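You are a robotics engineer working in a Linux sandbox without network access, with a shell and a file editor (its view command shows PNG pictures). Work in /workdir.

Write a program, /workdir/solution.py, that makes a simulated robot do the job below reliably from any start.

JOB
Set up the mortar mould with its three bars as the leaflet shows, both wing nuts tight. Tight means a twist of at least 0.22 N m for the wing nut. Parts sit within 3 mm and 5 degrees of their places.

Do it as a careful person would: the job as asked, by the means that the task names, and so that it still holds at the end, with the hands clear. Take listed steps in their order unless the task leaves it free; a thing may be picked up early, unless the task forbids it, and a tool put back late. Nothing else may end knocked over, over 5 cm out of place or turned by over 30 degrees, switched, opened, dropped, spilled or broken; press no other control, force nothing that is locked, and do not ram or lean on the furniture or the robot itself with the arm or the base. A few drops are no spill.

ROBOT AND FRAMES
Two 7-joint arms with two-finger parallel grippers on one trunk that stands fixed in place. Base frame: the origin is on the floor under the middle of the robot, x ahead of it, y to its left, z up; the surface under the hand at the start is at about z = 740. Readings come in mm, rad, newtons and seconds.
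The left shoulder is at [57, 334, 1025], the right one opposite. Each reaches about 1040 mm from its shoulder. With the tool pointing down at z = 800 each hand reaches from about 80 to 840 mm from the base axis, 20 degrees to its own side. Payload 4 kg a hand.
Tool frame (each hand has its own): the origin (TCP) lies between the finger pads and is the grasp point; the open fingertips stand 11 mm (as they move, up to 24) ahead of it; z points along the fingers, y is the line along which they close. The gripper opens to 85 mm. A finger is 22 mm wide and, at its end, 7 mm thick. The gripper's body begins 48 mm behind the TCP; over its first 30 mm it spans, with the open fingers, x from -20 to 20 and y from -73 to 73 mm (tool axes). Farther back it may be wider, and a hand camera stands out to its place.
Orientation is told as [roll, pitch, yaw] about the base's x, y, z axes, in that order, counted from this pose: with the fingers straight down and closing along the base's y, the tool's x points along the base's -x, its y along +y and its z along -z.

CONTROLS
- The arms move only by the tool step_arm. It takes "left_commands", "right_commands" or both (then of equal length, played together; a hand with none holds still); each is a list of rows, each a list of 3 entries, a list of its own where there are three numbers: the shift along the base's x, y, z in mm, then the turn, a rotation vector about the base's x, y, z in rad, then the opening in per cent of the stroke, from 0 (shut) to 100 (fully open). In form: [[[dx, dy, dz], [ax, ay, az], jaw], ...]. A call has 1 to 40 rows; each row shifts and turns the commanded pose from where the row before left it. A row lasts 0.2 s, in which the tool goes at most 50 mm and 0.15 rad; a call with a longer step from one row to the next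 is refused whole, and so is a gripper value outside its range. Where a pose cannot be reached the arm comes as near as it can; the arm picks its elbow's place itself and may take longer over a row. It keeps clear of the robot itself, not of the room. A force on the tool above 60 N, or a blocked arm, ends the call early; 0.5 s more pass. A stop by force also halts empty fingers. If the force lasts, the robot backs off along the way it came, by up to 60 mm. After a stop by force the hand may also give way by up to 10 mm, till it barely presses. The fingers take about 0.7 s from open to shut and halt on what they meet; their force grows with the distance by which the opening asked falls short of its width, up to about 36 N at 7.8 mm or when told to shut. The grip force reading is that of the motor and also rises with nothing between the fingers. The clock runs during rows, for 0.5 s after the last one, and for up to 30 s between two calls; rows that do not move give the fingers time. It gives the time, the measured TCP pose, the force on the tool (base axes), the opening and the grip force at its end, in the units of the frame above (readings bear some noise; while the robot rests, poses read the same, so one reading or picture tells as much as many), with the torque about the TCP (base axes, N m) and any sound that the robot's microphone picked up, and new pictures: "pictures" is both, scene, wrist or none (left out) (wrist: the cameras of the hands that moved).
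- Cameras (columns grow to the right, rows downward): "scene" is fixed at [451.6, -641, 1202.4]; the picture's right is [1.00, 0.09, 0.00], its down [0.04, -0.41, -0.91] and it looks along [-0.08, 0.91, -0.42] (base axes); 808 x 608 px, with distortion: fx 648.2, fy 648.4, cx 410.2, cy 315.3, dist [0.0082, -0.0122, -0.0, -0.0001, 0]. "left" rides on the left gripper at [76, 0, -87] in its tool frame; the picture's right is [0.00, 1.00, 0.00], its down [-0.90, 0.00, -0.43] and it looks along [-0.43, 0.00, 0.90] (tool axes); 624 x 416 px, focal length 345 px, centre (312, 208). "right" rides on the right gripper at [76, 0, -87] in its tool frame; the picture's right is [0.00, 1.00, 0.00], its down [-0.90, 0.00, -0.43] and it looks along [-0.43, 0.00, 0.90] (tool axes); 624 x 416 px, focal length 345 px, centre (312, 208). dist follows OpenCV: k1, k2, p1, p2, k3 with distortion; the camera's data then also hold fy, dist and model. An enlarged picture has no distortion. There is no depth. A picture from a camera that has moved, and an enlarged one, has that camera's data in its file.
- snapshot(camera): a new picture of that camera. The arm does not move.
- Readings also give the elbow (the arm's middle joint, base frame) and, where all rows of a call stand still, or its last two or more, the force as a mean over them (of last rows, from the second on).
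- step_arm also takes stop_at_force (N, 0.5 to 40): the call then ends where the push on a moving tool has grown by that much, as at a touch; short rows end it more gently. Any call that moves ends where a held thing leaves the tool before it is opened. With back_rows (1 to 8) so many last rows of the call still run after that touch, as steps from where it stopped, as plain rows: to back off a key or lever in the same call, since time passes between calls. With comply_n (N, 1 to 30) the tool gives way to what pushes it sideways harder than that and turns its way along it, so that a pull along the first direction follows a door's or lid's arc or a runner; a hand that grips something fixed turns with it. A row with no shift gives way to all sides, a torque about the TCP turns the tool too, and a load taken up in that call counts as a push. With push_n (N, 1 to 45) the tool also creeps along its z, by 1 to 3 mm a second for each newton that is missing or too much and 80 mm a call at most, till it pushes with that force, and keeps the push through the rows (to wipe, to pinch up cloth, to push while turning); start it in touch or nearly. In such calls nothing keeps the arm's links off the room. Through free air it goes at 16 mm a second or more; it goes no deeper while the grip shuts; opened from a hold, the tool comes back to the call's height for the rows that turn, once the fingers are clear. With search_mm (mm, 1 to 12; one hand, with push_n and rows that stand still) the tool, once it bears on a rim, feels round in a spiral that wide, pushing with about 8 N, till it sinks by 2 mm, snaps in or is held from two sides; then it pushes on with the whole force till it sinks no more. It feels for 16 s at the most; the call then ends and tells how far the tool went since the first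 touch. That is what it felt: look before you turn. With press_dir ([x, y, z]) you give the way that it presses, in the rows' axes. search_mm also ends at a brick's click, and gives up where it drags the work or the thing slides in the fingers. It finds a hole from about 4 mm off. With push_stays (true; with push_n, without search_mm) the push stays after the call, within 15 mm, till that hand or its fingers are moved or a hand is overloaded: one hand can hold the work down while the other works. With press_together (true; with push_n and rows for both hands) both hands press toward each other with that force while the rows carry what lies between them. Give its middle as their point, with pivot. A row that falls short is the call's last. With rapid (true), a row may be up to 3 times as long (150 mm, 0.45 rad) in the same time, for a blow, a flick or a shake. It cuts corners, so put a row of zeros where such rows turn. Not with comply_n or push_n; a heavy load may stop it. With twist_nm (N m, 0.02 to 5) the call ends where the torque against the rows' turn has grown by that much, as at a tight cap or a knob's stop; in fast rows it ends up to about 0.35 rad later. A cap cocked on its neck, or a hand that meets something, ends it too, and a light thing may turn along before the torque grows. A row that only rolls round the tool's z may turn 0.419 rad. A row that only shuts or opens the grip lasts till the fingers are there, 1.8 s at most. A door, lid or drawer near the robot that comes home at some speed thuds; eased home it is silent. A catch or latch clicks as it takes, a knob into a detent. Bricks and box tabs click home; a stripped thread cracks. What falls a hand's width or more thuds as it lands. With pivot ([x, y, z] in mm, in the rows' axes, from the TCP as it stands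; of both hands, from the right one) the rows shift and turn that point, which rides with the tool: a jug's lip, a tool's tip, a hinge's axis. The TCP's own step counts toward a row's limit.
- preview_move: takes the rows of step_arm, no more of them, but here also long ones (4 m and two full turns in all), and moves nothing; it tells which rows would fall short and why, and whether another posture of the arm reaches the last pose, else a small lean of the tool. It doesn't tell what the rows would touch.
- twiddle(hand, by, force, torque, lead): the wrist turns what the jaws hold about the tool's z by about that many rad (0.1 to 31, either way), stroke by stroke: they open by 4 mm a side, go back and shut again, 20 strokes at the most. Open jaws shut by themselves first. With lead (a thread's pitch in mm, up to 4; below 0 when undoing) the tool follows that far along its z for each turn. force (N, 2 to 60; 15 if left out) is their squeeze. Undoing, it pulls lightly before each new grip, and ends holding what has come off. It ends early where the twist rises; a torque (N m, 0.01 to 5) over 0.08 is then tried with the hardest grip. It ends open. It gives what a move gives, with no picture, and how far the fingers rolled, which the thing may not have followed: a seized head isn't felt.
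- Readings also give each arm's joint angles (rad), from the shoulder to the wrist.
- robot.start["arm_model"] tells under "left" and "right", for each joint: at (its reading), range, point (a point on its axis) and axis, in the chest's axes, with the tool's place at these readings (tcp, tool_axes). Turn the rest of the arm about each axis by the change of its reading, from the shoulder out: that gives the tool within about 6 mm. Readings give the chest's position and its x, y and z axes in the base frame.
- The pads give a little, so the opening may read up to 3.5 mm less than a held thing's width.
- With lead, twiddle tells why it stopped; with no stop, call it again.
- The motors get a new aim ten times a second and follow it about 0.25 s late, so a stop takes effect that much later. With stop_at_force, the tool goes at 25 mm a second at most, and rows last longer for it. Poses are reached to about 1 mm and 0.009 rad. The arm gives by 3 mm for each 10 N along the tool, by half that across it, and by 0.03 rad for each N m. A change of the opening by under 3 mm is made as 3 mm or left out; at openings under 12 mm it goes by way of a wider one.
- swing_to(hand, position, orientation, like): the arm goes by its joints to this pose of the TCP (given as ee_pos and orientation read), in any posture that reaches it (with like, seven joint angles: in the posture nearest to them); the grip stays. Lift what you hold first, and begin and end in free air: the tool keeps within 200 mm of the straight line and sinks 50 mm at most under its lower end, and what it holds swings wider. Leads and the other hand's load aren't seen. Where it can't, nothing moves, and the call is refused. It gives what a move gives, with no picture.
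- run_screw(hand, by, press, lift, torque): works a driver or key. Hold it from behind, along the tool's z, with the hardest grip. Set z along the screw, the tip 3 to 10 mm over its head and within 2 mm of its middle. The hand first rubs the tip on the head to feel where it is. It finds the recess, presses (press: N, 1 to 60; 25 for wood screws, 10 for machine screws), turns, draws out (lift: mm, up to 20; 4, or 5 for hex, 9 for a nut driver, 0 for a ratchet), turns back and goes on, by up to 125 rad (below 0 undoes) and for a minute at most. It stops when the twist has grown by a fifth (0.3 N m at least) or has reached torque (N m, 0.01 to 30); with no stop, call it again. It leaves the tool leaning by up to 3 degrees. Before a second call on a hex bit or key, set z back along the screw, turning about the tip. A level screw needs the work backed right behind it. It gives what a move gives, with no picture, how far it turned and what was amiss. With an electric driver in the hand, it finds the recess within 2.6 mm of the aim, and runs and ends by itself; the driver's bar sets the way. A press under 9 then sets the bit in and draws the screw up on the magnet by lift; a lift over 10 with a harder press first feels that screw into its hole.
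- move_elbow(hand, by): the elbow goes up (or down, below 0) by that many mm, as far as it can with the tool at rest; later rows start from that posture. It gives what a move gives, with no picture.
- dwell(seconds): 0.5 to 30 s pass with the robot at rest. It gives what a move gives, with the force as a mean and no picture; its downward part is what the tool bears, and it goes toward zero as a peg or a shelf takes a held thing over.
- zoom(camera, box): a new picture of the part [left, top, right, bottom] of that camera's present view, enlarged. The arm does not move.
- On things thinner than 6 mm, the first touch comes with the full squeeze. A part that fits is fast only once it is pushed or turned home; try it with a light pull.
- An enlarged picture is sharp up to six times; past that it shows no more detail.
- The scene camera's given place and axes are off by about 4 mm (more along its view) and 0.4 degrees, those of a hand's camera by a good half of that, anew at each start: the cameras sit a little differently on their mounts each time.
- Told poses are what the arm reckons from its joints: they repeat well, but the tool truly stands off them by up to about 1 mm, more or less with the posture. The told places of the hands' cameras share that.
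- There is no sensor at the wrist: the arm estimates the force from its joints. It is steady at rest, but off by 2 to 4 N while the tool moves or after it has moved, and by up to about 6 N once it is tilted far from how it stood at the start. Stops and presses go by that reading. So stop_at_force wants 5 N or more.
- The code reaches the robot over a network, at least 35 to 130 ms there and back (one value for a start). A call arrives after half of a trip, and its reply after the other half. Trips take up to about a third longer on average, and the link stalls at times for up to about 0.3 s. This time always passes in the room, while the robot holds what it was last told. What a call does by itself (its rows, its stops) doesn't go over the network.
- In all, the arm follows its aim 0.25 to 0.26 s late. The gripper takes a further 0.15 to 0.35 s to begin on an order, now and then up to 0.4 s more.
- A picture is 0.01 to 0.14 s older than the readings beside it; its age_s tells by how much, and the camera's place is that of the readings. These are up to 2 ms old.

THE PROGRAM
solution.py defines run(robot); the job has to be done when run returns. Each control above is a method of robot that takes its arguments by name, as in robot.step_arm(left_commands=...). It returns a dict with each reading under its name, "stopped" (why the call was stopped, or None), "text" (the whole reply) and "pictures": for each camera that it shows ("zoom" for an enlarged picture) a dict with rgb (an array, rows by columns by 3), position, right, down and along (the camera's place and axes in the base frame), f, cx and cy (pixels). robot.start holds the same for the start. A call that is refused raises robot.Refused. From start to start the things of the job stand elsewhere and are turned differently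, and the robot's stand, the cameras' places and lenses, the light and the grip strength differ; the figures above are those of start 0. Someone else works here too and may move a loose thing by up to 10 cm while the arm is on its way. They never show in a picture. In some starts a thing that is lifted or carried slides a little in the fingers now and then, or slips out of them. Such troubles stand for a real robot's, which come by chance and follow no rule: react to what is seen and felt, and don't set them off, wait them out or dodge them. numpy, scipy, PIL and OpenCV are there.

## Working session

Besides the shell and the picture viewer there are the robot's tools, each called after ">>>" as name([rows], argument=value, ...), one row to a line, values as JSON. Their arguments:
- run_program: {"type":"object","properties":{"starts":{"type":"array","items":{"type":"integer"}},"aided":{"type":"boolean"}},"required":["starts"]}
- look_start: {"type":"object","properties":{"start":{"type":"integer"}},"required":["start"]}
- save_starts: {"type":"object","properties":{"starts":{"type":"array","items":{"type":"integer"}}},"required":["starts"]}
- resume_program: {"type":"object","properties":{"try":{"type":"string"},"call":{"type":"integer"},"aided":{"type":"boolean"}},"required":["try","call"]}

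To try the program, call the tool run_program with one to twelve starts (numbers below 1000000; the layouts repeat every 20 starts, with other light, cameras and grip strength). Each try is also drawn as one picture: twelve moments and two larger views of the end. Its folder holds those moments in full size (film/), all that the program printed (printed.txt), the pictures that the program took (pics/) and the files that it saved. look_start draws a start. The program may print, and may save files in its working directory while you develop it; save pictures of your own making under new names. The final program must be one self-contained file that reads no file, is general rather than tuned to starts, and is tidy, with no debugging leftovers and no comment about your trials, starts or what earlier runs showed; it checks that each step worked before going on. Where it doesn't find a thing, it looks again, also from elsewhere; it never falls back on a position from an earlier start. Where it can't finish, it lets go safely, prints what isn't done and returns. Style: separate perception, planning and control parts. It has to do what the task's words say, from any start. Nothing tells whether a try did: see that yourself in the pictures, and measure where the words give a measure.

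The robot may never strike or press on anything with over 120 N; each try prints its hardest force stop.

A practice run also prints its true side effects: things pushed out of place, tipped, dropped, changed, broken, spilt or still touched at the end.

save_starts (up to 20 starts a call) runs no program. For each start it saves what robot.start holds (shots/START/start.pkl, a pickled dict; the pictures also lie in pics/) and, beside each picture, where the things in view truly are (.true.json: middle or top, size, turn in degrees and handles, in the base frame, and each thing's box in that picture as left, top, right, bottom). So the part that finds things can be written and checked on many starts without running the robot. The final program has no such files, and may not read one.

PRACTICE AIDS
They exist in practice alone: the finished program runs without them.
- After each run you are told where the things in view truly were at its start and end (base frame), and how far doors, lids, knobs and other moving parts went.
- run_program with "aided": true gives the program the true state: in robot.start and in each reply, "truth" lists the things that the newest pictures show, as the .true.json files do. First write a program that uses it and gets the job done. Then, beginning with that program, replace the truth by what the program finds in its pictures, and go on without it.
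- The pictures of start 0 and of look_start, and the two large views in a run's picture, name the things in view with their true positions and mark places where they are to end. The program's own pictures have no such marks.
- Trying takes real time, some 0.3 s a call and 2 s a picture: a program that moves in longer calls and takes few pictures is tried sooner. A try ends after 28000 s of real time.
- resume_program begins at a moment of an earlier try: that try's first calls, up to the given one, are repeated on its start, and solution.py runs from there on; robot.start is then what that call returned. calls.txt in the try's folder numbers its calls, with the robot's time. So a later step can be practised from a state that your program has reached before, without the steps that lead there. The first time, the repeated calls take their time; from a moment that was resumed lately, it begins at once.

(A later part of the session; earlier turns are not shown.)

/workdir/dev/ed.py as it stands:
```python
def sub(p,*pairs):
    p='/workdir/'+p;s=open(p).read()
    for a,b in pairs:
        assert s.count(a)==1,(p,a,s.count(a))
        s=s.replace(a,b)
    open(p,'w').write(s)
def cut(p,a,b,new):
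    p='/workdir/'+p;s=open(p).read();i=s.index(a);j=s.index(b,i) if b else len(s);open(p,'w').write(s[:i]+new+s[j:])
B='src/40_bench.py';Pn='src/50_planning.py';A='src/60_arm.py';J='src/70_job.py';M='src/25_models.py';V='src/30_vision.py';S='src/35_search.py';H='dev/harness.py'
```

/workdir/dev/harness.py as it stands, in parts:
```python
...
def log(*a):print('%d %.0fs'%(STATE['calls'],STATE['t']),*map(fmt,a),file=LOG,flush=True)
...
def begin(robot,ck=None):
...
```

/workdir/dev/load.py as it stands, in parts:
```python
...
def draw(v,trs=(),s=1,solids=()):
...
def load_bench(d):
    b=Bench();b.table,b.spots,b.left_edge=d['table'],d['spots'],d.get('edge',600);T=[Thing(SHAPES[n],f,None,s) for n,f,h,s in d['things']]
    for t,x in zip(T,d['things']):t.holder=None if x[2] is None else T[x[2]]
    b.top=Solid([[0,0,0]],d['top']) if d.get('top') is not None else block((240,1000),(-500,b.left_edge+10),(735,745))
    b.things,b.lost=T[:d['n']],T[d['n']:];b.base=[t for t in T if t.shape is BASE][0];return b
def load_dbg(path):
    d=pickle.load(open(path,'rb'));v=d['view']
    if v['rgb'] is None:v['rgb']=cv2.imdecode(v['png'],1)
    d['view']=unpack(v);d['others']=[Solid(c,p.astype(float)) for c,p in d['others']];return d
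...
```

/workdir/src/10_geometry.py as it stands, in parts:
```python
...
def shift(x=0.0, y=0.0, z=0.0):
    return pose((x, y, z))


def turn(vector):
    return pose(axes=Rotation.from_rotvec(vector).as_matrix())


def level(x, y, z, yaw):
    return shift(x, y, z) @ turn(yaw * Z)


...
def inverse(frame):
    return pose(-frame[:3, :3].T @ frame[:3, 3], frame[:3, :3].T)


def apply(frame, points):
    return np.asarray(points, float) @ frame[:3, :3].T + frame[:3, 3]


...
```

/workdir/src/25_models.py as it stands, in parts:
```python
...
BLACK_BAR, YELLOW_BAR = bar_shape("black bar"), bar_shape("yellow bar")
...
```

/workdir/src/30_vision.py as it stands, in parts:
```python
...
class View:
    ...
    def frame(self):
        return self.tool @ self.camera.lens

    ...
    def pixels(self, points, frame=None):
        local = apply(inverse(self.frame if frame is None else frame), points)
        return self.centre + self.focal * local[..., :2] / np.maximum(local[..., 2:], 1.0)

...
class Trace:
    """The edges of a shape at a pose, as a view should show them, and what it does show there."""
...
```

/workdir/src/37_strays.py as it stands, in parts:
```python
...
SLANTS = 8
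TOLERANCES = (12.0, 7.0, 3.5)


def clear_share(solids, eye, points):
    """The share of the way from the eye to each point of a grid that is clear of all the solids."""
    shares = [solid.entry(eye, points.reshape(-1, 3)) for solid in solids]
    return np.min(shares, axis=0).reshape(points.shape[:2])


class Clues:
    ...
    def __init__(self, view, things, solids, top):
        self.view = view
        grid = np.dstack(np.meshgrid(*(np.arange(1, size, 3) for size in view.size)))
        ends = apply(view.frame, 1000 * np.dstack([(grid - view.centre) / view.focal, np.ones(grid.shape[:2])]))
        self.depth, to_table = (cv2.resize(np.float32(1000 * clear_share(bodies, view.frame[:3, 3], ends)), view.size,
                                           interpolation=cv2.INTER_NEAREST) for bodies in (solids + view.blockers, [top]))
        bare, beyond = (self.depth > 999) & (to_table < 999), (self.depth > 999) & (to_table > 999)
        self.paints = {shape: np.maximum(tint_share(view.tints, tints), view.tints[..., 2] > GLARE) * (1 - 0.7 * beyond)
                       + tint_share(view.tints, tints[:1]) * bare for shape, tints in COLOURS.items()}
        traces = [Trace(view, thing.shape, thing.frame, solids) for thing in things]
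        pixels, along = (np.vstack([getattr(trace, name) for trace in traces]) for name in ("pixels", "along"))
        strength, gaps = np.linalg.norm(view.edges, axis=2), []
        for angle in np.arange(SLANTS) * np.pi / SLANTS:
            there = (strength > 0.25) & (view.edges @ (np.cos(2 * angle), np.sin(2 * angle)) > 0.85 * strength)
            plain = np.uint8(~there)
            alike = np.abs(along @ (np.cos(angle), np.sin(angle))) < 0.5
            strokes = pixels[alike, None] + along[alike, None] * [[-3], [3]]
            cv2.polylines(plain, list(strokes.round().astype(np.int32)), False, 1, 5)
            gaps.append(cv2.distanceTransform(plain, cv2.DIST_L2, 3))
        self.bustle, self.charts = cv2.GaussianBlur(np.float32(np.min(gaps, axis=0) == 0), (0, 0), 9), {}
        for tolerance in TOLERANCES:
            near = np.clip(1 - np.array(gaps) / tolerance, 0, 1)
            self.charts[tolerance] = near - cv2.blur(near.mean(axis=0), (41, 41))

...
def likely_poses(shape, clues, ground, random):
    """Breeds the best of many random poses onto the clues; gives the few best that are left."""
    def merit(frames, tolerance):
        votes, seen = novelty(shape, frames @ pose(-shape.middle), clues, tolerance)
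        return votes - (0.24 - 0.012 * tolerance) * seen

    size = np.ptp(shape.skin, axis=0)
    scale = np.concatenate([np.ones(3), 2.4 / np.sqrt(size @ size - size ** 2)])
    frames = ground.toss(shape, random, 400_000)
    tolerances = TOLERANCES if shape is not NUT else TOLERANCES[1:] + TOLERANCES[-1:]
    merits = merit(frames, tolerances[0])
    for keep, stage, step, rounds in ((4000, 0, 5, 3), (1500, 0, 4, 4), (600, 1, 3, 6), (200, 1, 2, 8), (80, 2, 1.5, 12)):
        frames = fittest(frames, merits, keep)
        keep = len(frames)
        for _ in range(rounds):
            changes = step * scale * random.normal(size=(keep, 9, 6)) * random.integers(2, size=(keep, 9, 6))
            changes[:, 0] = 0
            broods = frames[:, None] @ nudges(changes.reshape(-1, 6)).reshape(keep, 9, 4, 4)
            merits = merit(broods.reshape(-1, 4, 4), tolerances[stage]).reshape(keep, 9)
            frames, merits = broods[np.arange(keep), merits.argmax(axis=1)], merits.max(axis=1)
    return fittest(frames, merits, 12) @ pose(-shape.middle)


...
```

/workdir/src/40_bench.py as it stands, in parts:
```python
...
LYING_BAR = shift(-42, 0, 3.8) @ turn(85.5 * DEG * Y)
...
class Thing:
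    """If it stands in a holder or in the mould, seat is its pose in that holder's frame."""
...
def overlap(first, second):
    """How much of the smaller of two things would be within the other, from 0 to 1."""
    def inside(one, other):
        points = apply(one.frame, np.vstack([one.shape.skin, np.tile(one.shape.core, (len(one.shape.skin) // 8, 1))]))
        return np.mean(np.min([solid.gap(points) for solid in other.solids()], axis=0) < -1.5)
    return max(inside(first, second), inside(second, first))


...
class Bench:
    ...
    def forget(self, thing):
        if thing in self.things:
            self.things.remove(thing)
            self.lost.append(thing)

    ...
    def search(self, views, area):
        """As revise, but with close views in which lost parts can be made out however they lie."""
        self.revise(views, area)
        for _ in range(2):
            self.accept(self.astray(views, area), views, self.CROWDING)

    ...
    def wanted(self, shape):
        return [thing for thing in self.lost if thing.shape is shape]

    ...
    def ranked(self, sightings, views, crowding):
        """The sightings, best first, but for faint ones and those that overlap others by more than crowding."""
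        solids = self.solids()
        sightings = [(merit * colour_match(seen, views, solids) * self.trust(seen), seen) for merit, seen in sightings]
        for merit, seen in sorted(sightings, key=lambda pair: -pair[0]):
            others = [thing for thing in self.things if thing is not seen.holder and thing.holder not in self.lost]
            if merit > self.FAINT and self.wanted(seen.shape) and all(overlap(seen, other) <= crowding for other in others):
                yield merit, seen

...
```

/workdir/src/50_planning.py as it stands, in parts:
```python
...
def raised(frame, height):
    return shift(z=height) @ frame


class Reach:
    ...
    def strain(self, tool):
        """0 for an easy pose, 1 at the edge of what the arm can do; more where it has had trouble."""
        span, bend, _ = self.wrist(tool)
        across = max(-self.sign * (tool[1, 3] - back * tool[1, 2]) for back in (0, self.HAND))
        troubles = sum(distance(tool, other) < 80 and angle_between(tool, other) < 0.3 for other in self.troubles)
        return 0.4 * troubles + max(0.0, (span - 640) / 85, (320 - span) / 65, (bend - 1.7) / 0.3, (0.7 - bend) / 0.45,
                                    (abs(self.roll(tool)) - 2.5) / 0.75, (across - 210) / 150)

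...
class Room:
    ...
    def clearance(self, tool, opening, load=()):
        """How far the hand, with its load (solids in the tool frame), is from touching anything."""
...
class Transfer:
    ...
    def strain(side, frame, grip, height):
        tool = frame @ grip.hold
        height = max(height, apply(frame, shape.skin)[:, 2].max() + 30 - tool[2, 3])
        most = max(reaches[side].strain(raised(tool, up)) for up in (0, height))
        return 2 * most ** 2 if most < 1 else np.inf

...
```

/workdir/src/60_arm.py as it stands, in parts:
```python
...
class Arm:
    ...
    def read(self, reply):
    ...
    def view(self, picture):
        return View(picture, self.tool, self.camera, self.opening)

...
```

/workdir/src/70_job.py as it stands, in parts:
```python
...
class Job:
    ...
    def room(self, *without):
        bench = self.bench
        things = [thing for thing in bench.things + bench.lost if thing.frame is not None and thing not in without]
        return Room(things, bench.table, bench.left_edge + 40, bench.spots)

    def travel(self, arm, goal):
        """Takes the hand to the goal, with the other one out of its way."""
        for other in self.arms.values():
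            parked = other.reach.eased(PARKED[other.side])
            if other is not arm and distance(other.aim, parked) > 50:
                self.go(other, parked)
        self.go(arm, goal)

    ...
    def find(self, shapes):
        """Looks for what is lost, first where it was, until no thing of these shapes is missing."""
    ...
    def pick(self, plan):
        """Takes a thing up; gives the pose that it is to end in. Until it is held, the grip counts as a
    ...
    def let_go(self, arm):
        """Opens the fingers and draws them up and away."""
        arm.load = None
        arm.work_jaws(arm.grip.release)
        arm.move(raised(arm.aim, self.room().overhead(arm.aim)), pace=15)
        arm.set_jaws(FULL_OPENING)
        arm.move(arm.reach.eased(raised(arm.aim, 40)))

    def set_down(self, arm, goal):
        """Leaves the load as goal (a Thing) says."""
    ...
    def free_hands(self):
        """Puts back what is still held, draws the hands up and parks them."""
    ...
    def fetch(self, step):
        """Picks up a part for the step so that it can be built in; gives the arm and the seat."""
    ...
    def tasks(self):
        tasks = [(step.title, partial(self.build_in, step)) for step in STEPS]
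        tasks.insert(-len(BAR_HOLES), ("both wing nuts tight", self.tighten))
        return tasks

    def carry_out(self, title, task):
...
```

>>> resume_program(try="030_start8", call=665)

```text
start 8: the program ran to its end; ended at 1773 s after 121 calls; force stops 0; side effects: none; picture: runs/033_start8/film.png
truly, at the start (base frame, mm): mould base middle [623.0, 96.0, 788.0], turned -71.0 degrees; grooved wall middle [421.0, 417.0, 760.0], turned 95.0 degrees; grooved wall middle [468.0, 322.0, 760.0], turned -96.0 degrees; brass divider middle [427.0, -117.0, 766.0], turned -82.0 degrees; brass divider middle [434.0, -160.0, 766.0], turned -82.0 degrees; brass divider middle [440.0, -204.0, 766.0], turned -82.0 degrees; brass divider middle [446.0, -247.0, 766.0], turned -82.0 degrees; red hopper frame middle [731.0, 407.0, 748.0], turned -163.0 degrees; blue bar guide middle [438.0, 79.0, 746.0], turned -84.0 degrees; black collared bar middle [655.0, -186.0, 788.0], turned -92.0 degrees; yellow collared bar middle [652.0, -241.0, 788.0], turned -92.0 degrees; black collared bar middle [657.0, -131.0, 788.0], turned -92.0 degrees; wing nut middle [369.0, 113.0, 748.0], turned -133.0 degrees; wing nut middle [519.0, -137.0, 748.0], turned 7.0 degrees; divider holder middle [437.0, -182.0, 749.0], turned -82.0 degrees; bar holder middle [655.0, -186.0, 756.0], turned -92.0 degrees
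truly, at the end (base frame, mm): mould base middle [624.0, 96.0, 788.0], turned -72.0 degrees; grooved wall middle [599.0, 87.0, 772.0], turned -72.0 degrees; grooved wall middle [649.0, 104.0, 772.0], turned 108.0 degrees; brass divider middle [647.0, 28.0, 772.0], turned 108.0 degrees; brass divider middle [632.0, 73.0, 772.0], turned -72.0 degrees; brass divider middle [617.0, 119.0, 772.0], turned -71.0 degrees; brass divider middle [601.0, 164.0, 772.0], turned -72.0 degrees; red hopper frame middle [624.0, 95.0, 800.0], turned -72.0 degrees; blue bar guide middle [624.0, 96.0, 814.0], turned 109.0 degrees; yellow collared bar middle [652.0, -241.0, 788.0], turned -92.0 degrees; black collared bar middle [657.0, -131.0, 788.0], turned -92.0 degrees; wing nut middle [589.0, 200.0, 832.0], turned -107.0 degrees; leaflet middle [865.0, 105.0, 873.0], turned -82.0 degrees; steel thumb nut middle [665.0, -555.0, 747.0], turned -90.0 degrees; divider holder middle [437.0, -182.0, 749.0], turned -82.0 degrees; bar holder middle [655.0, -186.0, 756.0], turned -92.0 degrees
True
```

```bash
cd /workdir && cut -c1-150 runs/033_start8/log.txt | grep -v "follow wing\|above_seat wing nut sup" | head -30; grep -n "== 12" runs/030_start8/log.txt; ./devsol "exec(open('/workdir/dev/x_nut.py').read(),globals());job=begin(robot,'/workdir/runs/030_start8/ck_12.pkl');job.bench=load_bench(pickle.load(open('/workdir/runs/030_start8/revise16.pkl','rb'))['bench']);[setattr(a,'aim',a.tool) or a.set_jaws(85) for a in job.arms.values()];print(job.carry_out(*job.tasks()[12]))"
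```

```text
546 1506s revise1 edge 580.00 3 views; lost ['wing nut']
546 1506s   accept wing nut 0.39 [512.2 144.5 748.4 | 90.0 -0.0 -62.6] | rejected wing nut 0.17 wing nut 0.13 wing nut 0.13
546 1506s   searched in 17s; lost []
546 1506s plan 0.0s none wing nut
546 1506s plan 0.4s wing nut right 2.25 grip[0.0 14.8 26.3 | -180.0 40.0 90.0] 25
546 1506s plan 0.0s wing nut left 0.00 grip[0.0 0.0 27.4 | 180.0 0.0 180.0] 0
559 1552s picked F[ 0.4 -0.5 -0.3] M[-0.33  0.04  0.08] op17.2 q7 -0.11
563 1564s   #11 follow_load wing nut sup 0.39 n156 [ 1.9  0.2 -2.6 -0.2 67.3 -0.6]
563 1564s   #12 follow_load wing nut sup 0.35 n111 [   1.8    0.3   -1.2    0.3 -159.6   -0.5]
565 1566s   #13 follow_load wing nut sup 0.35 n160 [ 6.9 -0.   2.  -0.3 -1.4  0.3]
565 1566s   #14 follow_load wing nut sup 0.46 n154 [  1.4  -0.1  -0.   -0.1 189.8   0.1]
569 1572s set down wing nut [510.0 0.0 740.0 | 0.0 0.0 120.0]
569 1572s plan 0.0s wing nut left 0.00 grip[0.0 0.0 27.4 | 180.0 0.0 180.0] 0
574 1585s   #15 follow_mould mould sup 0.58 n558 [-0.   0.3  0.7  1.2  0.3 -1.5]
582 1598s picked F[ 0.6  0.4 -3. ] M[ 0.03  0.04 -0.18] op16.8 q7 0.04
585 1602s   #26 follow_load wing nut sup 0.77 n177 [  1.3  -0.   -3.3  -0.1 -24.5   0.1]
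585 1602s   #27 follow_load wing nut sup 0.77 n177 [  1.3  -0.   -3.3  -0.1 -25.2   0.1]
585 1602s   #28 follow_mould mould sup 0.73 n321 [ 0.3 -0.7 -0.9  0.2  0.   2.6]
589 1606s   #29 follow_load wing nut sup 0.74 n177 [-0.3 -0.   0.4 -0.3 -1.6  0. ]
589 1606s   #30 follow_load wing nut sup 0.74 n177 [-0.3 -0.   0.4 -0.3 -1.7  0. ]
589 1606s   #31 follow_mould mould sup 0.69 n338 [-0.2 -0.4 -0.7  0.2 -0.   1.2]
592 1610s   ! step_arm stopped in row 7 (left hand): the force on the tool changed by as much as was asked; the commanded pose now lies on the row's l
593 1613s   ! step_arm stopped in row 3 (left hand): it sank and bears again, or is held from two sides; the commanded pose is now the measured one []
593 1613s   search ['the left tool went since the first touch: [-0.3, 0.6, -7.2]', 'stopped in row 3 (left hand): it sank and bears again, or is held 
593 1613s inserted [ 1.5  0.3  5.4 -6.6  0.8  5. ] F[ 2.4 -0.1 -0.6] M[-0.08  0.06  0.15] op16.8 q7 0.91
597 1618s   #32 follow_mould mould sup 0.71 n332 [-0.2  0.3 -0.4  0.9 -0.1 -2.1]
597 1618s   above_seat wing nut 7.94
607 1640s   ! step_arm stopped in row 5 (left hand): the torque grew by the amount asked; the commanded pose is now the measured one [] [588.3, 200.6,
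665 1773s   screwed: twist -0.06 in 68 calls
665 1773s PRINT True
815:997 2289s == 12 the yellow bar in its hole
exec(open('/workdir/dev/harness.py').read())
def run(robot):
    exec(open('/workdir/dev/x_nut.py').read(),globals());job=begin(robot,'/workdir/runs/030_start8/ck_12.pkl');job.bench=load_bench(pickle.load(open('/workdir/runs/030_start8/revise16.pkl','rb'))['bench']);[setattr(a,'aim',a.tool) or a.set_jaws(85) for a in job.arms.values()];print(job.carry_out(*job.tasks()[12]))
```

>>> resume_program(try="030_start8", call=1021)

```text
start 8: the program ran to its end; ended at 2402 s after 35 calls; force stops 0; side effects: none; picture: runs/034_start8/film.png
truly, at the start (base frame, mm): mould base middle [623.0, 96.0, 788.0], turned -71.0 degrees; grooved wall middle [421.0, 417.0, 760.0], turned 95.0 degrees; grooved wall middle [468.0, 322.0, 760.0], turned -96.0 degrees; brass divider middle [427.0, -117.0, 766.0], turned -82.0 degrees; brass divider middle [434.0, -160.0, 766.0], turned -82.0 degrees; brass divider middle [440.0, -204.0, 766.0], turned -82.0 degrees; brass divider middle [446.0, -247.0, 766.0], turned -82.0 degrees; red hopper frame middle [731.0, 407.0, 748.0], turned -163.0 degrees; blue bar guide middle [438.0, 79.0, 746.0], turned -84.0 degrees; black collared bar middle [655.0, -186.0, 788.0], turned -92.0 degrees; yellow collared bar middle [652.0, -241.0, 788.0], turned -92.0 degrees; black collared bar middle [657.0, -131.0, 788.0], turned -92.0 degrees; wing nut middle [369.0, 113.0, 748.0], turned -133.0 degrees; wing nut middle [519.0, -137.0, 748.0], turned 7.0 degrees; divider holder middle [437.0, -182.0, 749.0], turned -82.0 degrees; bar holder middle [655.0, -186.0, 756.0], turned -92.0 degrees
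truly, at the end (base frame, mm): mould base middle [624.0, 96.0, 788.0], turned -71.0 degrees; grooved wall middle [599.0, 87.0, 772.0], turned -71.0 degrees; grooved wall middle [649.0, 104.0, 772.0], turned 109.0 degrees; brass divider middle [648.0, 28.0, 772.0], turned 108.0 degrees; brass divider middle [633.0, 73.0, 772.0], turned -72.0 degrees; brass divider middle [617.0, 118.0, 772.0], turned -71.0 degrees; brass divider middle [602.0, 164.0, 772.0], turned -71.0 degrees; red hopper frame middle [624.0, 95.0, 801.0], turned -71.0 degrees; blue bar guide middle [624.0, 95.0, 815.0], turned 109.0 degrees; black collared bar middle [640.0, 50.0, 804.0], turned 17.0 degrees; yellow collared bar middle [624.0, 95.0, 805.0], turned -93.0 degrees; black collared bar middle [609.0, -59.0, 747.0], turned -73.0 degrees; wing nut middle [553.0, 359.0, 748.0], turned -162.0 degrees; wing nut middle [659.0, -9.0, 830.0], turned 80.0 degrees; leaflet middle [865.0, 105.0, 873.0], turned -82.0 degrees; bar holder middle [655.0, -186.0, 756.0], turned -92.0 degrees
True
```

```bash
cd /workdir; cut -c1-170 runs/034_start8/log.txt | grep -v "  #" | head -20; ./build; awk 'length>120{print FILENAME": "FNR": "length}' src/*.py
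```

```text
1008 2338s revise1 edge 580.00 3 views; lost ['yellow bar']
1008 2338s   accept  | rejected yellow bar 0.04 yellow bar 0.00 yellow bar 0.00
1008 2338s   accept yellow bar 0.43 [580.9 -106.6 743.8 | 39.8 -84.2 9.4] | rejected yellow bar 0.42 yellow bar 0.22 yellow bar 0.18
1008 2338s   searched in 12s; lost []
1008 2338s plan 0.1s yellow bar right 2.75 grip[17.4 0.0 75.6 | 180.0 45.5 -0.0] 2
1019 2373s picked F[-0.4 -1.1  0.1] M[-0.01 -0.11  0.07] op16.8 q7 -0.27
1028 2397s inserted [ 0.3  0.   9.1  1.1 -1.7  3.3] F[-0.4 -0.2  2.3] M[-0.04  0.27  0.05] op16.8 q7 -1.83
1032 2402s   above_seat yellow bar 0.19
1032 2402s PRINT True
2206 solution.py
src/37_strays.py: 25: 122
src/37_strays.py: 133: 122
src/40_bench.py: 266: 124
```

```bash
cd /workdir && cat > /tmp/e.py <<'E'
exec(open('/workdir/dev/ed.py').read())
St='src/37_strays.py'
sub(St,('''        self.depth, to_table = (cv2.resize(np.float32(1000 * clear_share(bodies, view.frame[:3, 3], ends)), view.size,
                                           interpolation=cv2.INTER_NEAREST) for bodies in (solids + view.blockers, [top]))
''','''        self.depth, to_table = (cv2.resize(np.float32(1000 * clear_share(bodies, view.frame[:3, 3], ends)),
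                                           view.size, interpolation=cv2.INTER_NEAREST)
                                for bodies in (solids + view.blockers, [top]))
'''),
('''    for keep, stage, step, rounds in ((4000, 0, 5, 3), (1500, 0, 4, 4), (600, 1, 3, 6), (200, 1, 2, 8), (80, 2, 1.5, 12)):
''','''    for keep, stage, step, rounds in BREEDING:
'''),
('''TOLERANCES = (12.0, 7.0, 3.5)
''','''TOLERANCES = (12.0, 7.0, 3.5)
# How many poses are kept, which tolerance they are judged with, their step in mm and the generations.
BREEDING = ((4000, 0, 5, 3), (1500, 0, 4, 4), (600, 1, 3, 6), (200, 1, 2, 8), (80, 2, 1.5, 12))
'''))
sub(B,('''            others = [thing for thing in self.things if thing is not seen.holder and thing.holder not in self.lost]
            if merit > self.FAINT and self.wanted(seen.shape) and all(overlap(seen, other) <= crowding for other in others):
''','''            clashes = (overlap(seen, other) > crowding for other in self.things
                       if other is not seen.holder and other.holder not in self.lost)
            if merit > self.FAINT and self.wanted(seen.shape) and not any(clashes):
'''))
E
python3 /tmp/e.py; cat > dev/x_far.py <<'E'
def far(robot,where=(915,-230)):
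    R='/workdir/runs/030_start8/';job=begin(robot,R+'ck_12.pkl');b=job.bench=load_bench(pickle.load(open(R+'revise16.pkl','rb'))['bench'])
    for a in job.arms.values():a.aim=a.tool;a.jaw=100
    bar=b.lost[0];old=bar.frame.copy();job.find((YELLOW_BAR,))
    goals=[level(*where,740,yaw*DEG)@LYING_BAR for yaw in range(0,360,30)]
    plan=job.plan([bar],(goals,20,any_grips));job.set_down(job.arms[plan.side],Thing(bar.shape,job.pick(plan)))
    b.forget(bar);bar.frame=old;job.free_hands();log('== placed')
    print(job.carry_out(*job.tasks()[12]))
E
./devsol "exec(open('/workdir/dev/x_far.py').read(),globals());far(robot)"
```

```text
exec(open('/workdir/dev/harness.py').read())
def run(robot):
    exec(open('/workdir/dev/x_far.py').read(),globals());far(robot)
```

>>> resume_program(try="030_start8", call=1021)

```text
start 8: the program crashed; ended at 2338 s after 11 calls; force stops 0; side effects: none; picture: runs/035_start8/film.png
truly, at the start (base frame, mm): mould base middle [623.0, 96.0, 788.0], turned -71.0 degrees; grooved wall middle [421.0, 417.0, 760.0], turned 95.0 degrees; grooved wall middle [468.0, 322.0, 760.0], turned -96.0 degrees; brass divider middle [427.0, -117.0, 766.0], turned -82.0 degrees; brass divider middle [434.0, -160.0, 766.0], turned -82.0 degrees; brass divider middle [440.0, -204.0, 766.0], turned -82.0 degrees; brass divider middle [446.0, -247.0, 766.0], turned -82.0 degrees; red hopper frame middle [731.0, 407.0, 748.0], turned -163.0 degrees; blue bar guide middle [438.0, 79.0, 746.0], turned -84.0 degrees; black collared bar middle [655.0, -186.0, 788.0], turned -92.0 degrees; yellow collared bar middle [652.0, -241.0, 788.0], turned -92.0 degrees; black collared bar middle [657.0, -131.0, 788.0], turned -92.0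 degrees; wing nut middle [369.0, 113.0, 748.0], turned -133.0 degrees; wing nut middle [519.0, -137.0, 748.0], turned 7.0 degrees; divider holder middle [437.0, -182.0, 749.0], turned -82.0 degrees; bar holder middle [655.0, -186.0, 756.0], turned -92.0 degrees
truly, at the end (base frame, mm): mould base middle [624.0, 96.0, 788.0], turned -71.0 degrees; grooved wall middle [599.0, 87.0, 772.0], turned -71.0 degrees; grooved wall middle [649.0, 104.0, 772.0], turned 109.0 degrees; brass divider middle [648.0, 28.0, 772.0], turned 108.0 degrees; brass divider middle [633.0, 73.0, 772.0], turned -72.0 degrees; brass divider middle [617.0, 118.0, 772.0], turned -71.0 degrees; brass divider middle [602.0, 164.0, 772.0], turned -71.0 degrees; red hopper frame middle [624.0, 95.0, 801.0], turned -71.0 degrees; blue bar guide middle [624.0, 95.0, 815.0], turned 109.0 degrees; black collared bar middle [640.0, 50.0, 804.0], turned 17.0 degrees; yellow collared bar middle [552.0, -139.0, 747.0], turned 140.0 degrees; black collared bar middle [609.0, -59.0, 747.0], turned -73.0 degrees; wing nut middle [553.0, 359.0, 748.0], turned -162.0 degrees; wing nut middle [659.0, -9.0, 830.0], turned 80.0 degrees; bar holder middle [655.0, -186.0, 756.0], turned -92.0 degrees; divider holder middle [437.0, -182.0, 749.0], turned -82.0 degrees
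Traceback (most recent call last):
  File "solution.py", line 3, in run
    exec(open('/workdir/dev/x_far.py').read(),globals());far(robot)
                                                         ~~~^^^^^^^
  File "<string>", line 6, in far
AttributeError: 'NoneType' object has no attribute 'side'
```

```bash
cd /workdir && cat > dev/x_far.py <<'E'
def far(robot,where=(900,-240)):
    R='/workdir/runs/030_start8/';job=begin(robot,R+'ck_12.pkl');b=job.bench=load_bench(pickle.load(open(R+'revise16.pkl','rb'))['bench'])
    for a in job.arms.values():a.aim=a.tool;a.jaw=100
    bar=b.lost[0];old=bar.frame.copy();job.find((YELLOW_BAR,))
    arm,seat=job.fetch(STEPS[-2])
    tools=[shift(*where,740)@turn(-.75*Y)@turn(yaw*DEG*Z)@DOWN for yaw in (0,90,180,270)]
    tools=[raised(t,752-apply(t@inverse(arm.hold),bar.shape.skin)[:,2].min()) for t in tools]
    tools=[t for t in tools if job.room(bar).clearance(t,30)>3]
    job.travel(arm,min(tools,key=lambda t:t[2,3]+100*arm.reach.strain(t)));job.let_go(arm)
    b.forget(bar);bar.frame=old;job.free_hands();log('== placed')
    print(job.carry_out(*job.tasks()[12]))
E
```

```text
(no output)
```

>>> resume_program(try="030_start8", call=1021)

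```text
start 8: the program ran to its end; ended at 2763 s after 159 calls; force stops 0; side effects: none; picture: runs/036_start8/film.png
truly, at the start (base frame, mm): mould base middle [623.0, 96.0, 788.0], turned -71.0 degrees; grooved wall middle [421.0, 417.0, 760.0], turned 95.0 degrees; grooved wall middle [468.0, 322.0, 760.0], turned -96.0 degrees; brass divider middle [427.0, -117.0, 766.0], turned -82.0 degrees; brass divider middle [434.0, -160.0, 766.0], turned -82.0 degrees; brass divider middle [440.0, -204.0, 766.0], turned -82.0 degrees; brass divider middle [446.0, -247.0, 766.0], turned -82.0 degrees; red hopper frame middle [731.0, 407.0, 748.0], turned -163.0 degrees; blue bar guide middle [438.0, 79.0, 746.0], turned -84.0 degrees; black collared bar middle [655.0, -186.0, 788.0], turned -92.0 degrees; yellow collared bar middle [652.0, -241.0, 788.0], turned -92.0 degrees; black collared bar middle [657.0, -131.0, 788.0], turned -92.0 degrees; wing nut middle [369.0, 113.0, 748.0], turned -133.0 degrees; wing nut middle [519.0, -137.0, 748.0], turned 7.0 degrees; divider holder middle [437.0, -182.0, 749.0], turned -82.0 degrees; bar holder middle [655.0, -186.0, 756.0], turned -92.0 degrees
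truly, at the end (base frame, mm): mould base middle [624.0, 96.0, 788.0], turned -71.0 degrees; grooved wall middle [599.0, 87.0, 772.0], turned -71.0 degrees; grooved wall middle [649.0, 104.0, 772.0], turned 109.0 degrees; brass divider middle [647.0, 28.0, 772.0], turned 108.0 degrees; brass divider middle [633.0, 73.0, 772.0], turned -72.0 degrees; brass divider middle [617.0, 118.0, 772.0], turned -71.0 degrees; brass divider middle [602.0, 164.0, 772.0], turned -71.0 degrees; red hopper frame middle [624.0, 95.0, 801.0], turned -71.0 degrees; blue bar guide middle [624.0, 95.0, 815.0], turned 109.0 degrees; black collared bar middle [640.0, 50.0, 804.0], turned 17.0 degrees; yellow collared bar middle [624.0, 95.0, 805.0], turned -4.0 degrees; black collared bar middle [609.0, -59.0, 747.0], turned -73.0 degrees; wing nut middle [553.0, 359.0, 748.0], turned -162.0 degrees; wing nut middle [659.0, -9.0, 830.0], turned 80.0 degrees; leaflet middle [865.0, 105.0, 873.0], turned -82.0 degrees; bar holder middle [655.0, -186.0, 756.0], turned -92.0 degrees
Setback with the yellow bar in its hole: the yellow bar is not in its place.
True
```

```bash
cd /workdir && cut -c1-190 runs/036_start8/log.txt | grep -v "follow_load" | sed -n '6,60p'
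```

```text
1014 2364s   #1 follow yellow bar sup 0.69 n141 [-0.4  1.   0.3  7.7  5.2  0.7]
1016 2367s   #2 follow yellow bar sup 0.69 n131 [ 0.  -0.4 -0.   3.7  2.5  0.3]
1019 2372s picked F[ 1.1 -0.5  1.7] M[-0.39 -0.02  0.15] op16.8 q7 -0.28
1030 2403s == placed
1039 2424s revise2 edge 580.00 3 views; lost ['yellow bar']
1039 2424s   accept  | rejected yellow bar 0.00 yellow bar 0.00 yellow bar 0.00
1039 2424s   accept  | rejected yellow bar 0.22 yellow bar 0.04 yellow bar 0.03
1039 2424s   accept  | rejected yellow bar 0.04 yellow bar 0.03 yellow bar 0.02
1039 2424s   searched in 21s; lost ['yellow bar']
1067 2506s revise3 edge 580.00 10 views; lost ['yellow bar']
1067 2506s   accept  | rejected yellow bar 0.00 yellow bar 0.00 yellow bar 0.00
1067 2506s   revised in 1s; lost ['yellow bar']
1067 2506s   hints in 119s [ 940. -242.  748.] [790. 583. 782.] [ 928. -152.  754.] [ 817. -142.  859.]
1075 2551s revise4 edge 580.00 3 views; lost ['yellow bar']
1075 2551s   accept  | rejected yellow bar 0.00 yellow bar 0.00 yellow bar 0.00
1075 2551s   accept yellow bar 0.41 [979.2 -239.3 743.8 | 80.7 -44.3 -82.2] | rejected yellow bar 0.31 yellow bar 0.16 yellow bar 0.11
1075 2551s   searched in 10s; lost []
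1075 2551s plan 0.1s yellow bar right 1.56 grip[10.1 17.5 79.8 | 180.0 43.1 60.0] 0
1079 2567s   #3 follow yellow bar sup 0.79 n142 [-0.1 -0.5 -0.3 -4.2 -4.3 -0.7]
1081 2570s   #4 follow yellow bar sup 0.80 n131 [-0.6 -0.5 -0.1 -1.3 -1.2 -0.2]
1084 2575s picked F[ 0.7 -1.3 -1.1] M[ 0.   -0.27  0.26] op16.8 q7 -0.53
1087 2585s   #7 follow_mould mould sup 0.84 n237 [-0.8 -0.2  0.3 -0.1 -0.2 -1.8]
1089 2586s   #10 follow_mould mould sup 0.86 n241 [-0.6 -0.4  0.5 -0.1 -0.2 -2.8]
1093 2592s   ! step_arm stopped in row 7 (right hand): the force on the tool changed by as much as was asked; the commanded pose now lies on the row's line, as far along as the tool got [] [
1094 2605s   ! step_arm stopped in row 3 (right hand): it sank and bears again, or is held from two sides; the commanded pose is now the measured one [] [608.8, 101.4, 866.4] [1.8, -0.4, 1.1
1094 2605s   search ['the right tool went since the first touch: [2.3, 1.4, -31.2]', 'stopped in row 3 (right hand): it sank and bears again, or is held from two sides; the commanded pose is
1095 2608s inserted [ -1.6  -9.5  12.3 -38.3  11.4  14.8] F[7.7 0.7 7.2] M[-0.08 -0.04  0.24] op16.8 q7 0.97
1099 2613s   #11 follow_mould mould sup 0.81 n190 [ 0.2 -0.6 -0.6 -0.3 -0.9  0.1]
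1099 2613s   #12 above_seat yellow bar sup 0.27 n138 [-0.5  0.7 -0.4 -0.8 -0.7 -0. ]
1099 2613s   #13 above_seat yellow bar sup 0.39 n149 [ 0.   0.  11.9 -4.7  6.4 -0. ]
1099 2613s   above_seat yellow bar None
1099 2613s PRINT Setback with the yellow bar in its hole: the yellow bar is not in its place.
1112 2640s revise5 edge 580.00 3 views; lost ['yellow bar']
1112 2640s   accept  | rejected black bar 0.02 black bar 0.00 black bar 0.00
1112 2640s   accept black bar 0.41 [648.3 -45.3 744.4 | 86.0 6.5 -71.2]; yellow bar 0.31 [640.6 97.2 751.0 | -0.0 0.0 -13.4] | rejected black bar 0.37 yellow bar 0.30 yellow bar 0.18
1112 2640s   searched in 20s; lost []
1112 2640s plan 1.2s none yellow bar
1112 2640s plan 0.3s none yellow bar
1112 2640s plan 15.8s yellow bar left 0.84 grip[4.5 2.6 86.4 | 180.0 -15.0 30.0] 2
1112 2640s plan 1.1s yellow bar left 0.19 grip[0.0 0.0 85.4 | 180.0 0.0 60.0] 1
1116 2677s   #14 follow yellow bar sup 0.58 n94 [ 2.3  2.  -0.6 -0.2  0.2  0. ]
1118 2680s   #15 follow yellow bar sup 0.58 n107 [ 0.4  0.  -0.   0.   0.  -0. ]
1121 2686s picked F[ 0.5  0.8 -2.4] M[-0.08 -0.17 -0.02] op16.8 q7 -0.64
1130 2700s set down yellow bar [390.0 240.0 740.0 | 0.0 -0.0 46.6]
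1130 2700s plan 1.0s yellow bar left 0.19 grip[0.0 0.0 85.4 | 180.0 0.0 60.0] 1
1134 2714s   #20 follow_mould mould sup 0.60 n1583 [-0.   0.1  0.1 -0.6 -0.6  0.4]
1139 2726s   #21 follow yellow bar sup 0.69 n130 [ 0.5 -1.8 -0.6 -0.1 -0.1  0. ]
1141 2730s   #22 follow yellow bar sup 0.77 n142 [ 0.1 -0.4 -1.5 -0.2  0.1  0. ]
1144 2735s picked F[ 0.  -0.4 -2.5] M[-0.09 -0.2   0.04] op16.8 q7 -1.62
1148 2748s   #25 follow_mould mould sup 0.75 n270 [-0.   0.   0.2 -0.1 -0.   0.8]
1150 2749s   #28 follow_mould mould sup 0.75 n262 [ 0.3  0.3  0.2 -0.1 -0.   0.3]
1152 2758s inserted [-0.2 -0.2 -0.2 -2.2  2.1 -5.3] F[-1.3  0.1  4.5] M[ 0.21 -0.14 -0.03] op16.8 q7 2.23
1156 2763s   #29 follow_mould mould sup 0.77 n247 [-0.2 -0.3  0.2 -0.4 -0.1  2. ]
1156 2763s   #30 above_seat yellow bar sup 0.77 n124 [ 0.5  0.5 -0.1 -0.7  0.1 -0. ]
1156 2763s   #31 above_seat yellow bar sup 0.85 n126 [  0.6   0.3   3.4 -17.6   8.5  -0. ]
```

```bash
cd /workdir && cut -c1-260 runs/036_start8/log.txt | awk '$1>=1087 && $1<=1094'; python3 - <<'E'
import cv2,numpy as np
ims=[cv2.imread(f'/workdir/runs/036_start8/dbg/%03d.jpg'%i) for i in (5,8,10,13)]
cv2.imwrite('/tmp/a.png',cv2.resize(np.vstack([np.hstack(ims[:2]),np.hstack(ims[2:])]),None,fx=.8,fy=.8,interpolation=cv2.INTER_AREA))
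E
```

```text
1087 2585s   #5 follow_load yellow bar sup 0.55 n112 [  0.6   2.4  -0.1  44.2 -21.5  -0.8]
1087 2585s   #6 follow_load yellow bar sup 0.56 n111 [  0.6   2.4  -0.1  44.1 -21.4  -0.8]
1087 2585s   #7 follow_mould mould sup 0.84 n237 [-0.8 -0.2  0.3 -0.1 -0.2 -1.8]
1089 2586s   #8 follow_load yellow bar sup 0.68 n128 [  2.7   5.7   0.   71.9 -37.7  -0.3]
1089 2586s   #9 follow_load yellow bar sup 0.68 n128 [  2.7   5.7   0.   71.5 -37.5  -0.3]
1089 2586s   #10 follow_mould mould sup 0.86 n241 [-0.6 -0.4  0.5 -0.1 -0.2 -2.8]
1093 2592s   ! step_arm stopped in row 7 (right hand): the force on the tool changed by as much as was asked; the commanded pose now lies on the row's line, as far along as the tool got [] [606.5, 100.0, 897.7] [0.8, -1.6, 1.6] False
1094 2605s   ! step_arm stopped in row 3 (right hand): it sank and bears again, or is held from two sides; the commanded pose is now the measured one [] [608.8, 101.4, 866.4] [1.8, -0.4, 1.1] False
1094 2605s   search ['the right tool went since the first touch: [2.3, 1.4, -31.2]', 'stopped in row 3 (right hand): it sank and bears again, or is held from two sides; the commanded pose is now the measured one'] [608.8, 101.4, 866.4]
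```

View /tmp/a.png

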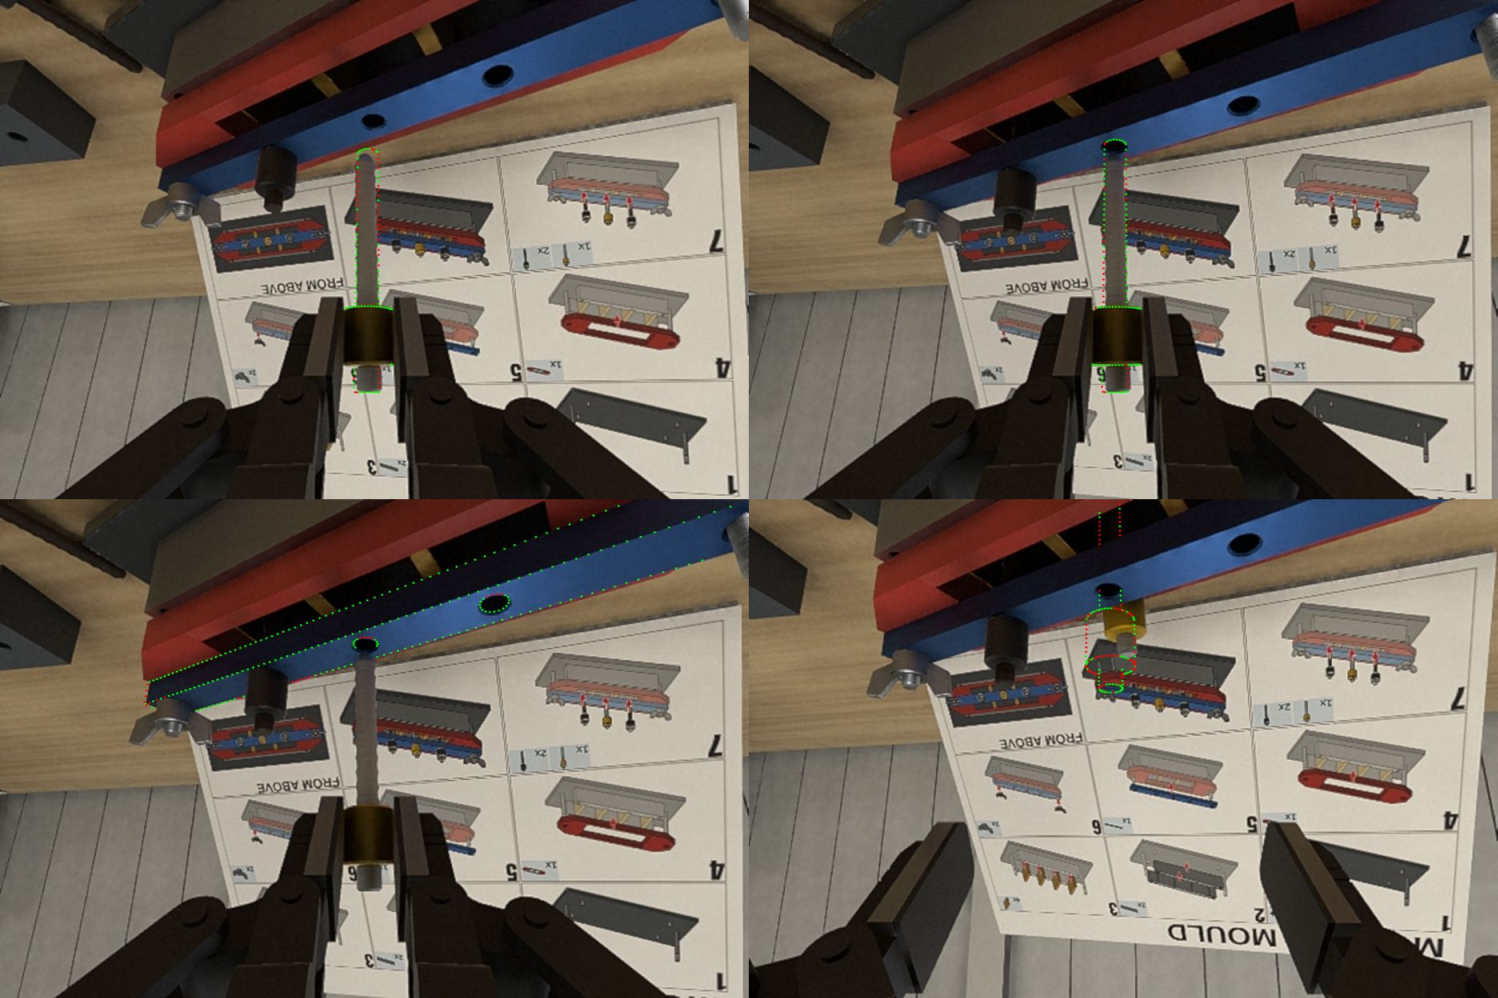

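```bash
cd /workdir && cat > /tmp/a.py <<'E'
exec(open('/workdir/dev/load.py').read())
rows=[]
for f in ('036_start8/dbg/005','036_start8/dbg/008','036_start8/dbg/003','036_start8/dbg/004'):
    d=load_dbg(f'runs/{f}.pkl');v=d['view'];q=v.pixels(apply(d['frame'],np.array([[0,0,6.]])))[0];col=[]
    for fr in (None,d['frame'],d['result']):
        im=draw(v,[] if fr is None else [Trace(v,YELLOW_BAR,fr).search(2)],6);col.append(cv2.getRectSubPix(im,(360,330),(q[0]*6,q[1]*6)))
    rows.append(np.vstack(col))
cv2.imwrite('/tmp/a.png',np.hstack(rows))
E
python3 /tmp/a.py; sed -n 1,183p src/20_shapes.py | sed -n '/class Shape/,$p'
```

```text
class Shape:
    """A thing's visible edges, as points along them, and the solids that it is made of.

    Each edge point has a tangent and the two faces that meet there, each as its normal and as
    the way across it to the next edge. Round flanks give an outline that depends on the view.
    """

    def __init__(self, name, spacing=3.0):
        self.name, self.spacing = name, spacing
        self.edges = np.zeros((0, 6, 3))
        self.tags = np.zeros(0, "U8")
        self.flanks, self.solids = [], []

    def _add(self, tag, *columns):
        rows = np.stack(np.broadcast_arrays(*columns), axis=1)
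        self.edges = np.concatenate([self.edges, rows])
        self.tags = np.concatenate([self.tags, [tag] * len(rows)])

    def _line(self, tag, start, end, *faces):
        length = np.linalg.norm(end - start)
        count = max(2, round(length / self.spacing))
        inset = min(1.2, 0.35 * length) / length
        along = np.linspace(inset, 1 - inset, count)[:, None]
        self._add(tag, start + along * (end - start), (end - start) / length, *faces)

    def mark(self, start, end, normal):
        """A line drawn on a face."""
        start, end = np.array(start, float), np.array(end, float)
        across = 6.0 * unit(np.cross(normal, end - start))
        self._line("mark", start, end, normal, across, normal, across)

    def prism(self, outline, low, high, tag="side", solid=True, across=6.0, frame=np.eye(4)):
        """An outline (anticlockwise round the material) drawn out along the frame's z."""
        ring = apply(frame, [(x, y, low) for x, y in outline])
        up = frame[:3, 2]
        rise = (high - low) * up
        for before, start, end in zip(np.roll(ring, 1, 0), ring, np.roll(ring, -1, 0)):
            out = unit(np.cross(end - start, up))
            self._line(tag, start + rise, end + rise, up, -across * out, out, -rise)
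            self._line("foot", start, end, -up, -across * out, out, rise)
            if np.cross(start - before, end - start) @ up > 0:
                self._line("corner", start, start + rise, out, end - start,
                           unit(np.cross(start - before, up)), before - start)
        if solid:
            self.solids.append(Solid(np.vstack([ring, ring + rise])))
        return self

    def _spokes(self, radius, frame):
        count = max(12, round(4 * np.pi * radius / self.spacing))
        angles = (np.arange(count) + 0.5) * 2 * np.pi / count
        return np.outer(np.cos(angles), frame[:3, 0]) + np.outer(np.sin(angles), frame[:3, 1])

    def hole(self, centre, radius, facing=1, tag="hole", frame=np.eye(4)):
        """The mouth of a hole in a face that looks up (1) or down (-1) the frame's z."""
        out, normal = self._spokes(radius, frame), facing * frame[:3, 2]
        self._add(tag, apply(frame, centre) + radius * out, np.cross(normal, out),
                  normal, 6.0 * out, normal, 6.0 * out)
        return self

    def rod(self, centre, low, high, radius, top_radius=None, rims=(True, True), tag="rod",
            frame=np.eye(4)):
        """A cylinder or cut cone along the frame's z, with or without its two rims as edges."""
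        up = frame[:3, 2]
        ends = apply(frame, [(*centre, low), (*centre, high)])
        radii = (radius, top_radius or radius)
        corners = []
        for end, size, facing, is_edge in zip(ends, radii, (-1, 1), rims):
            out = self._spokes(size, frame)
            if is_edge:
                self._add(tag + "rim", end + size * out, np.cross(up, out), facing * up,
                          -size * out, out, -facing * (high - low) * up)
            corners.append(end + size * self._spokes(0, frame))
        self.flanks.append((ends, radii, tag))
        self.solids.append(Solid(np.vstack(corners)))
        return self

    def outline(self, eye, pixel):
        """Points, tangents and tags of the edges that face the eye and stand clear of others.

        pixel is the angle that one pixel of the picture spans.
        """
        point, tangent, *faces = self.edges.transpose(1, 0, 2)
        reach = np.linalg.norm(eye - point, axis=1)
        sight = (eye - point) / reach[:, None]
        sideways = unit(np.cross(tangent, sight))
        seen, crowded = np.zeros(len(point), bool), np.zeros(len(point), bool)
        for normal, across in (faces[:2], faces[2:]):
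            facing = np.sum(normal * sight, axis=1) > 0
            width = np.abs(np.sum(across * sideways, axis=1)) / (reach * pixel)
            seen |= facing
            crowded |= facing & (width > 0.5) & (width < 2.5)
        keep = seen & ~crowded & (np.abs(np.sum(tangent * sight, axis=1)) < 0.95)
        points, tangents, tags = [point[keep]], [tangent[keep]], list(self.tags[keep])
        for ends, radii, tag in self.flanks:
            axis, length = unit(ends[1] - ends[0]), np.linalg.norm(ends[1] - ends[0])
            away = eye - ends[0]
            height, off_axis = away @ axis, away - (away @ axis) * axis
            spread = np.linalg.norm(off_axis)
            lean = (radii[0] + (radii[1] - radii[0]) * height / length) / max(spread, 1e-6)
            count = min(round(length / self.spacing) + 1,
                        int(length * spread / (away @ away) / pixel / 2.5))
            if abs(lean) > 0.7 or count < 1:
                continue
            along = ((np.arange(count) + 1) / (count + 1))[:, None]
            for side in (-1, 1):
                out = lean * off_axis + side * np.sqrt(1 - lean ** 2) * np.cross(axis, off_axis)
                low, high = ends + np.outer(radii, unit(out))
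                points.append(low + along * (high - low))
                tangents.append(np.tile(unit(high - low), (count, 1)))
                tags += [tag] * count
        return np.vstack(points), np.vstack(tangents), np.array(tags)

    def solids_at(self, frame):
        return [solid.moved(frame) for solid in self.solids]

    def join(self, other, frame):
        """Takes in another shape that stands at that pose."""
        edges = other.edges @ frame[:3, :3].T
        edges[:, 0] += frame[:3, 3]
        self.edges = np.concatenate([self.edges, edges])
        self.tags = np.concatenate([self.tags, other.tags])
        self.flanks += [(apply(frame, ends), radii, tag) for ends, radii, tag in other.flanks]
        self.solids += other.solids_at(frame)
        return self

    @cached_property
    def middle(self):
        return (self.skin.min(axis=0) + self.skin.max(axis=0)) / 2

    @cached_property
    def core(self):
        """Points well inside the thickest solids, which show the thing's colour from every side."""
        girths = [np.ptp(solid.corners, axis=0).min() for solid in self.solids]
        return np.vstack([0.45 * solid.corners[::1 + len(solid.corners) // 10] + 0.55 * solid.corners.mean(axis=0)
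                          for solid, girth in zip(self.solids, girths) if girth > 0.6 * max(girths)])

    @cached_property
    def rests(self):
        """The turns that lay it on a level surface, on the faces of its hull, each as often as that is large."""
        hull = ConvexHull(self.skin)
        first, second, third = hull.points[hull.simplices.T]
        sizes = np.cumsum(np.linalg.norm(np.cross(second - first, third - first), axis=1) ** 0.5)
        normals = hull.equations[np.searchsorted(sizes, np.linspace(0, sizes[-1], 300)), :3]
        return Rotation.concatenate([Rotation.align_vectors([-Z], [normal])[0] for normal in normals])

    def laid(self, frame):
        """The pose, tipped onto the nearest face of its hull, which is put at height 0 under the origin."""
        down = min(self.rests.inv().apply(-Z) @ frame[:3, :3].T, key=lambda normal: normal[2])
        frame = turn(unit(np.cross(Z, down)) * np.arccos(min(-down[2], 1.0))) @ frame
        return shift(*-apply(frame, self.middle)[:2], -apply(frame, self.skin)[:, 2].min()) @ frame

    @cached_property
    def sketch(self):
        """Some of the edge points, each as place, tangent and the normals of the two faces there, and
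        which of them lie on round flanks, where only the outline shows."""
        sharp = self.edges[np.linspace(0, len(self.edges) - 1, 90).astype(int)][:, [0, 1, 2, 4]]
        smooth = []
        for ends, radii, _ in self.flanks:
            axis = ends[1] - ends[0]
            spokes = [turn(angle * unit(axis))[:3, :3] @ np.linalg.svd(axis[None])[2][1]
                      for angle in np.arange(16) * np.pi / 8]
            smooth += [(point + radii[0] * spokes[index], unit(axis), spokes[index - 1], spokes[index + 1])
                       for point in np.linspace(*ends, 3 + int(np.linalg.norm(axis) / 8))[1:-1]
                       for index in range(0, 16, 2)]
        rows = np.concatenate([sharp, np.reshape(smooth, (-1, 4, 3))])
        return *rows.transpose(1, 0, 2).astype(np.float32), np.arange(len(rows)) >= len(sharp)

    @cached_property
    def skin(self):
        """Points on the surface, close enough to each other to test for collisions."""
        points = [self.edges[::2, 0]] + [solid.corners for solid in self.solids]
        for ends, radii, _ in self.flanks:
            rings = np.linspace(*ends, 2 + int(np.linalg.norm(ends[1] - ends[0]) / 6))
            spokes = np.linalg.svd((ends[1] - ends[0])[None])[2][1:]
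            points += [rings + side * radii[0] * spoke for spoke in spokes for side in (-1, 1)]
        return np.vstack(points)
```

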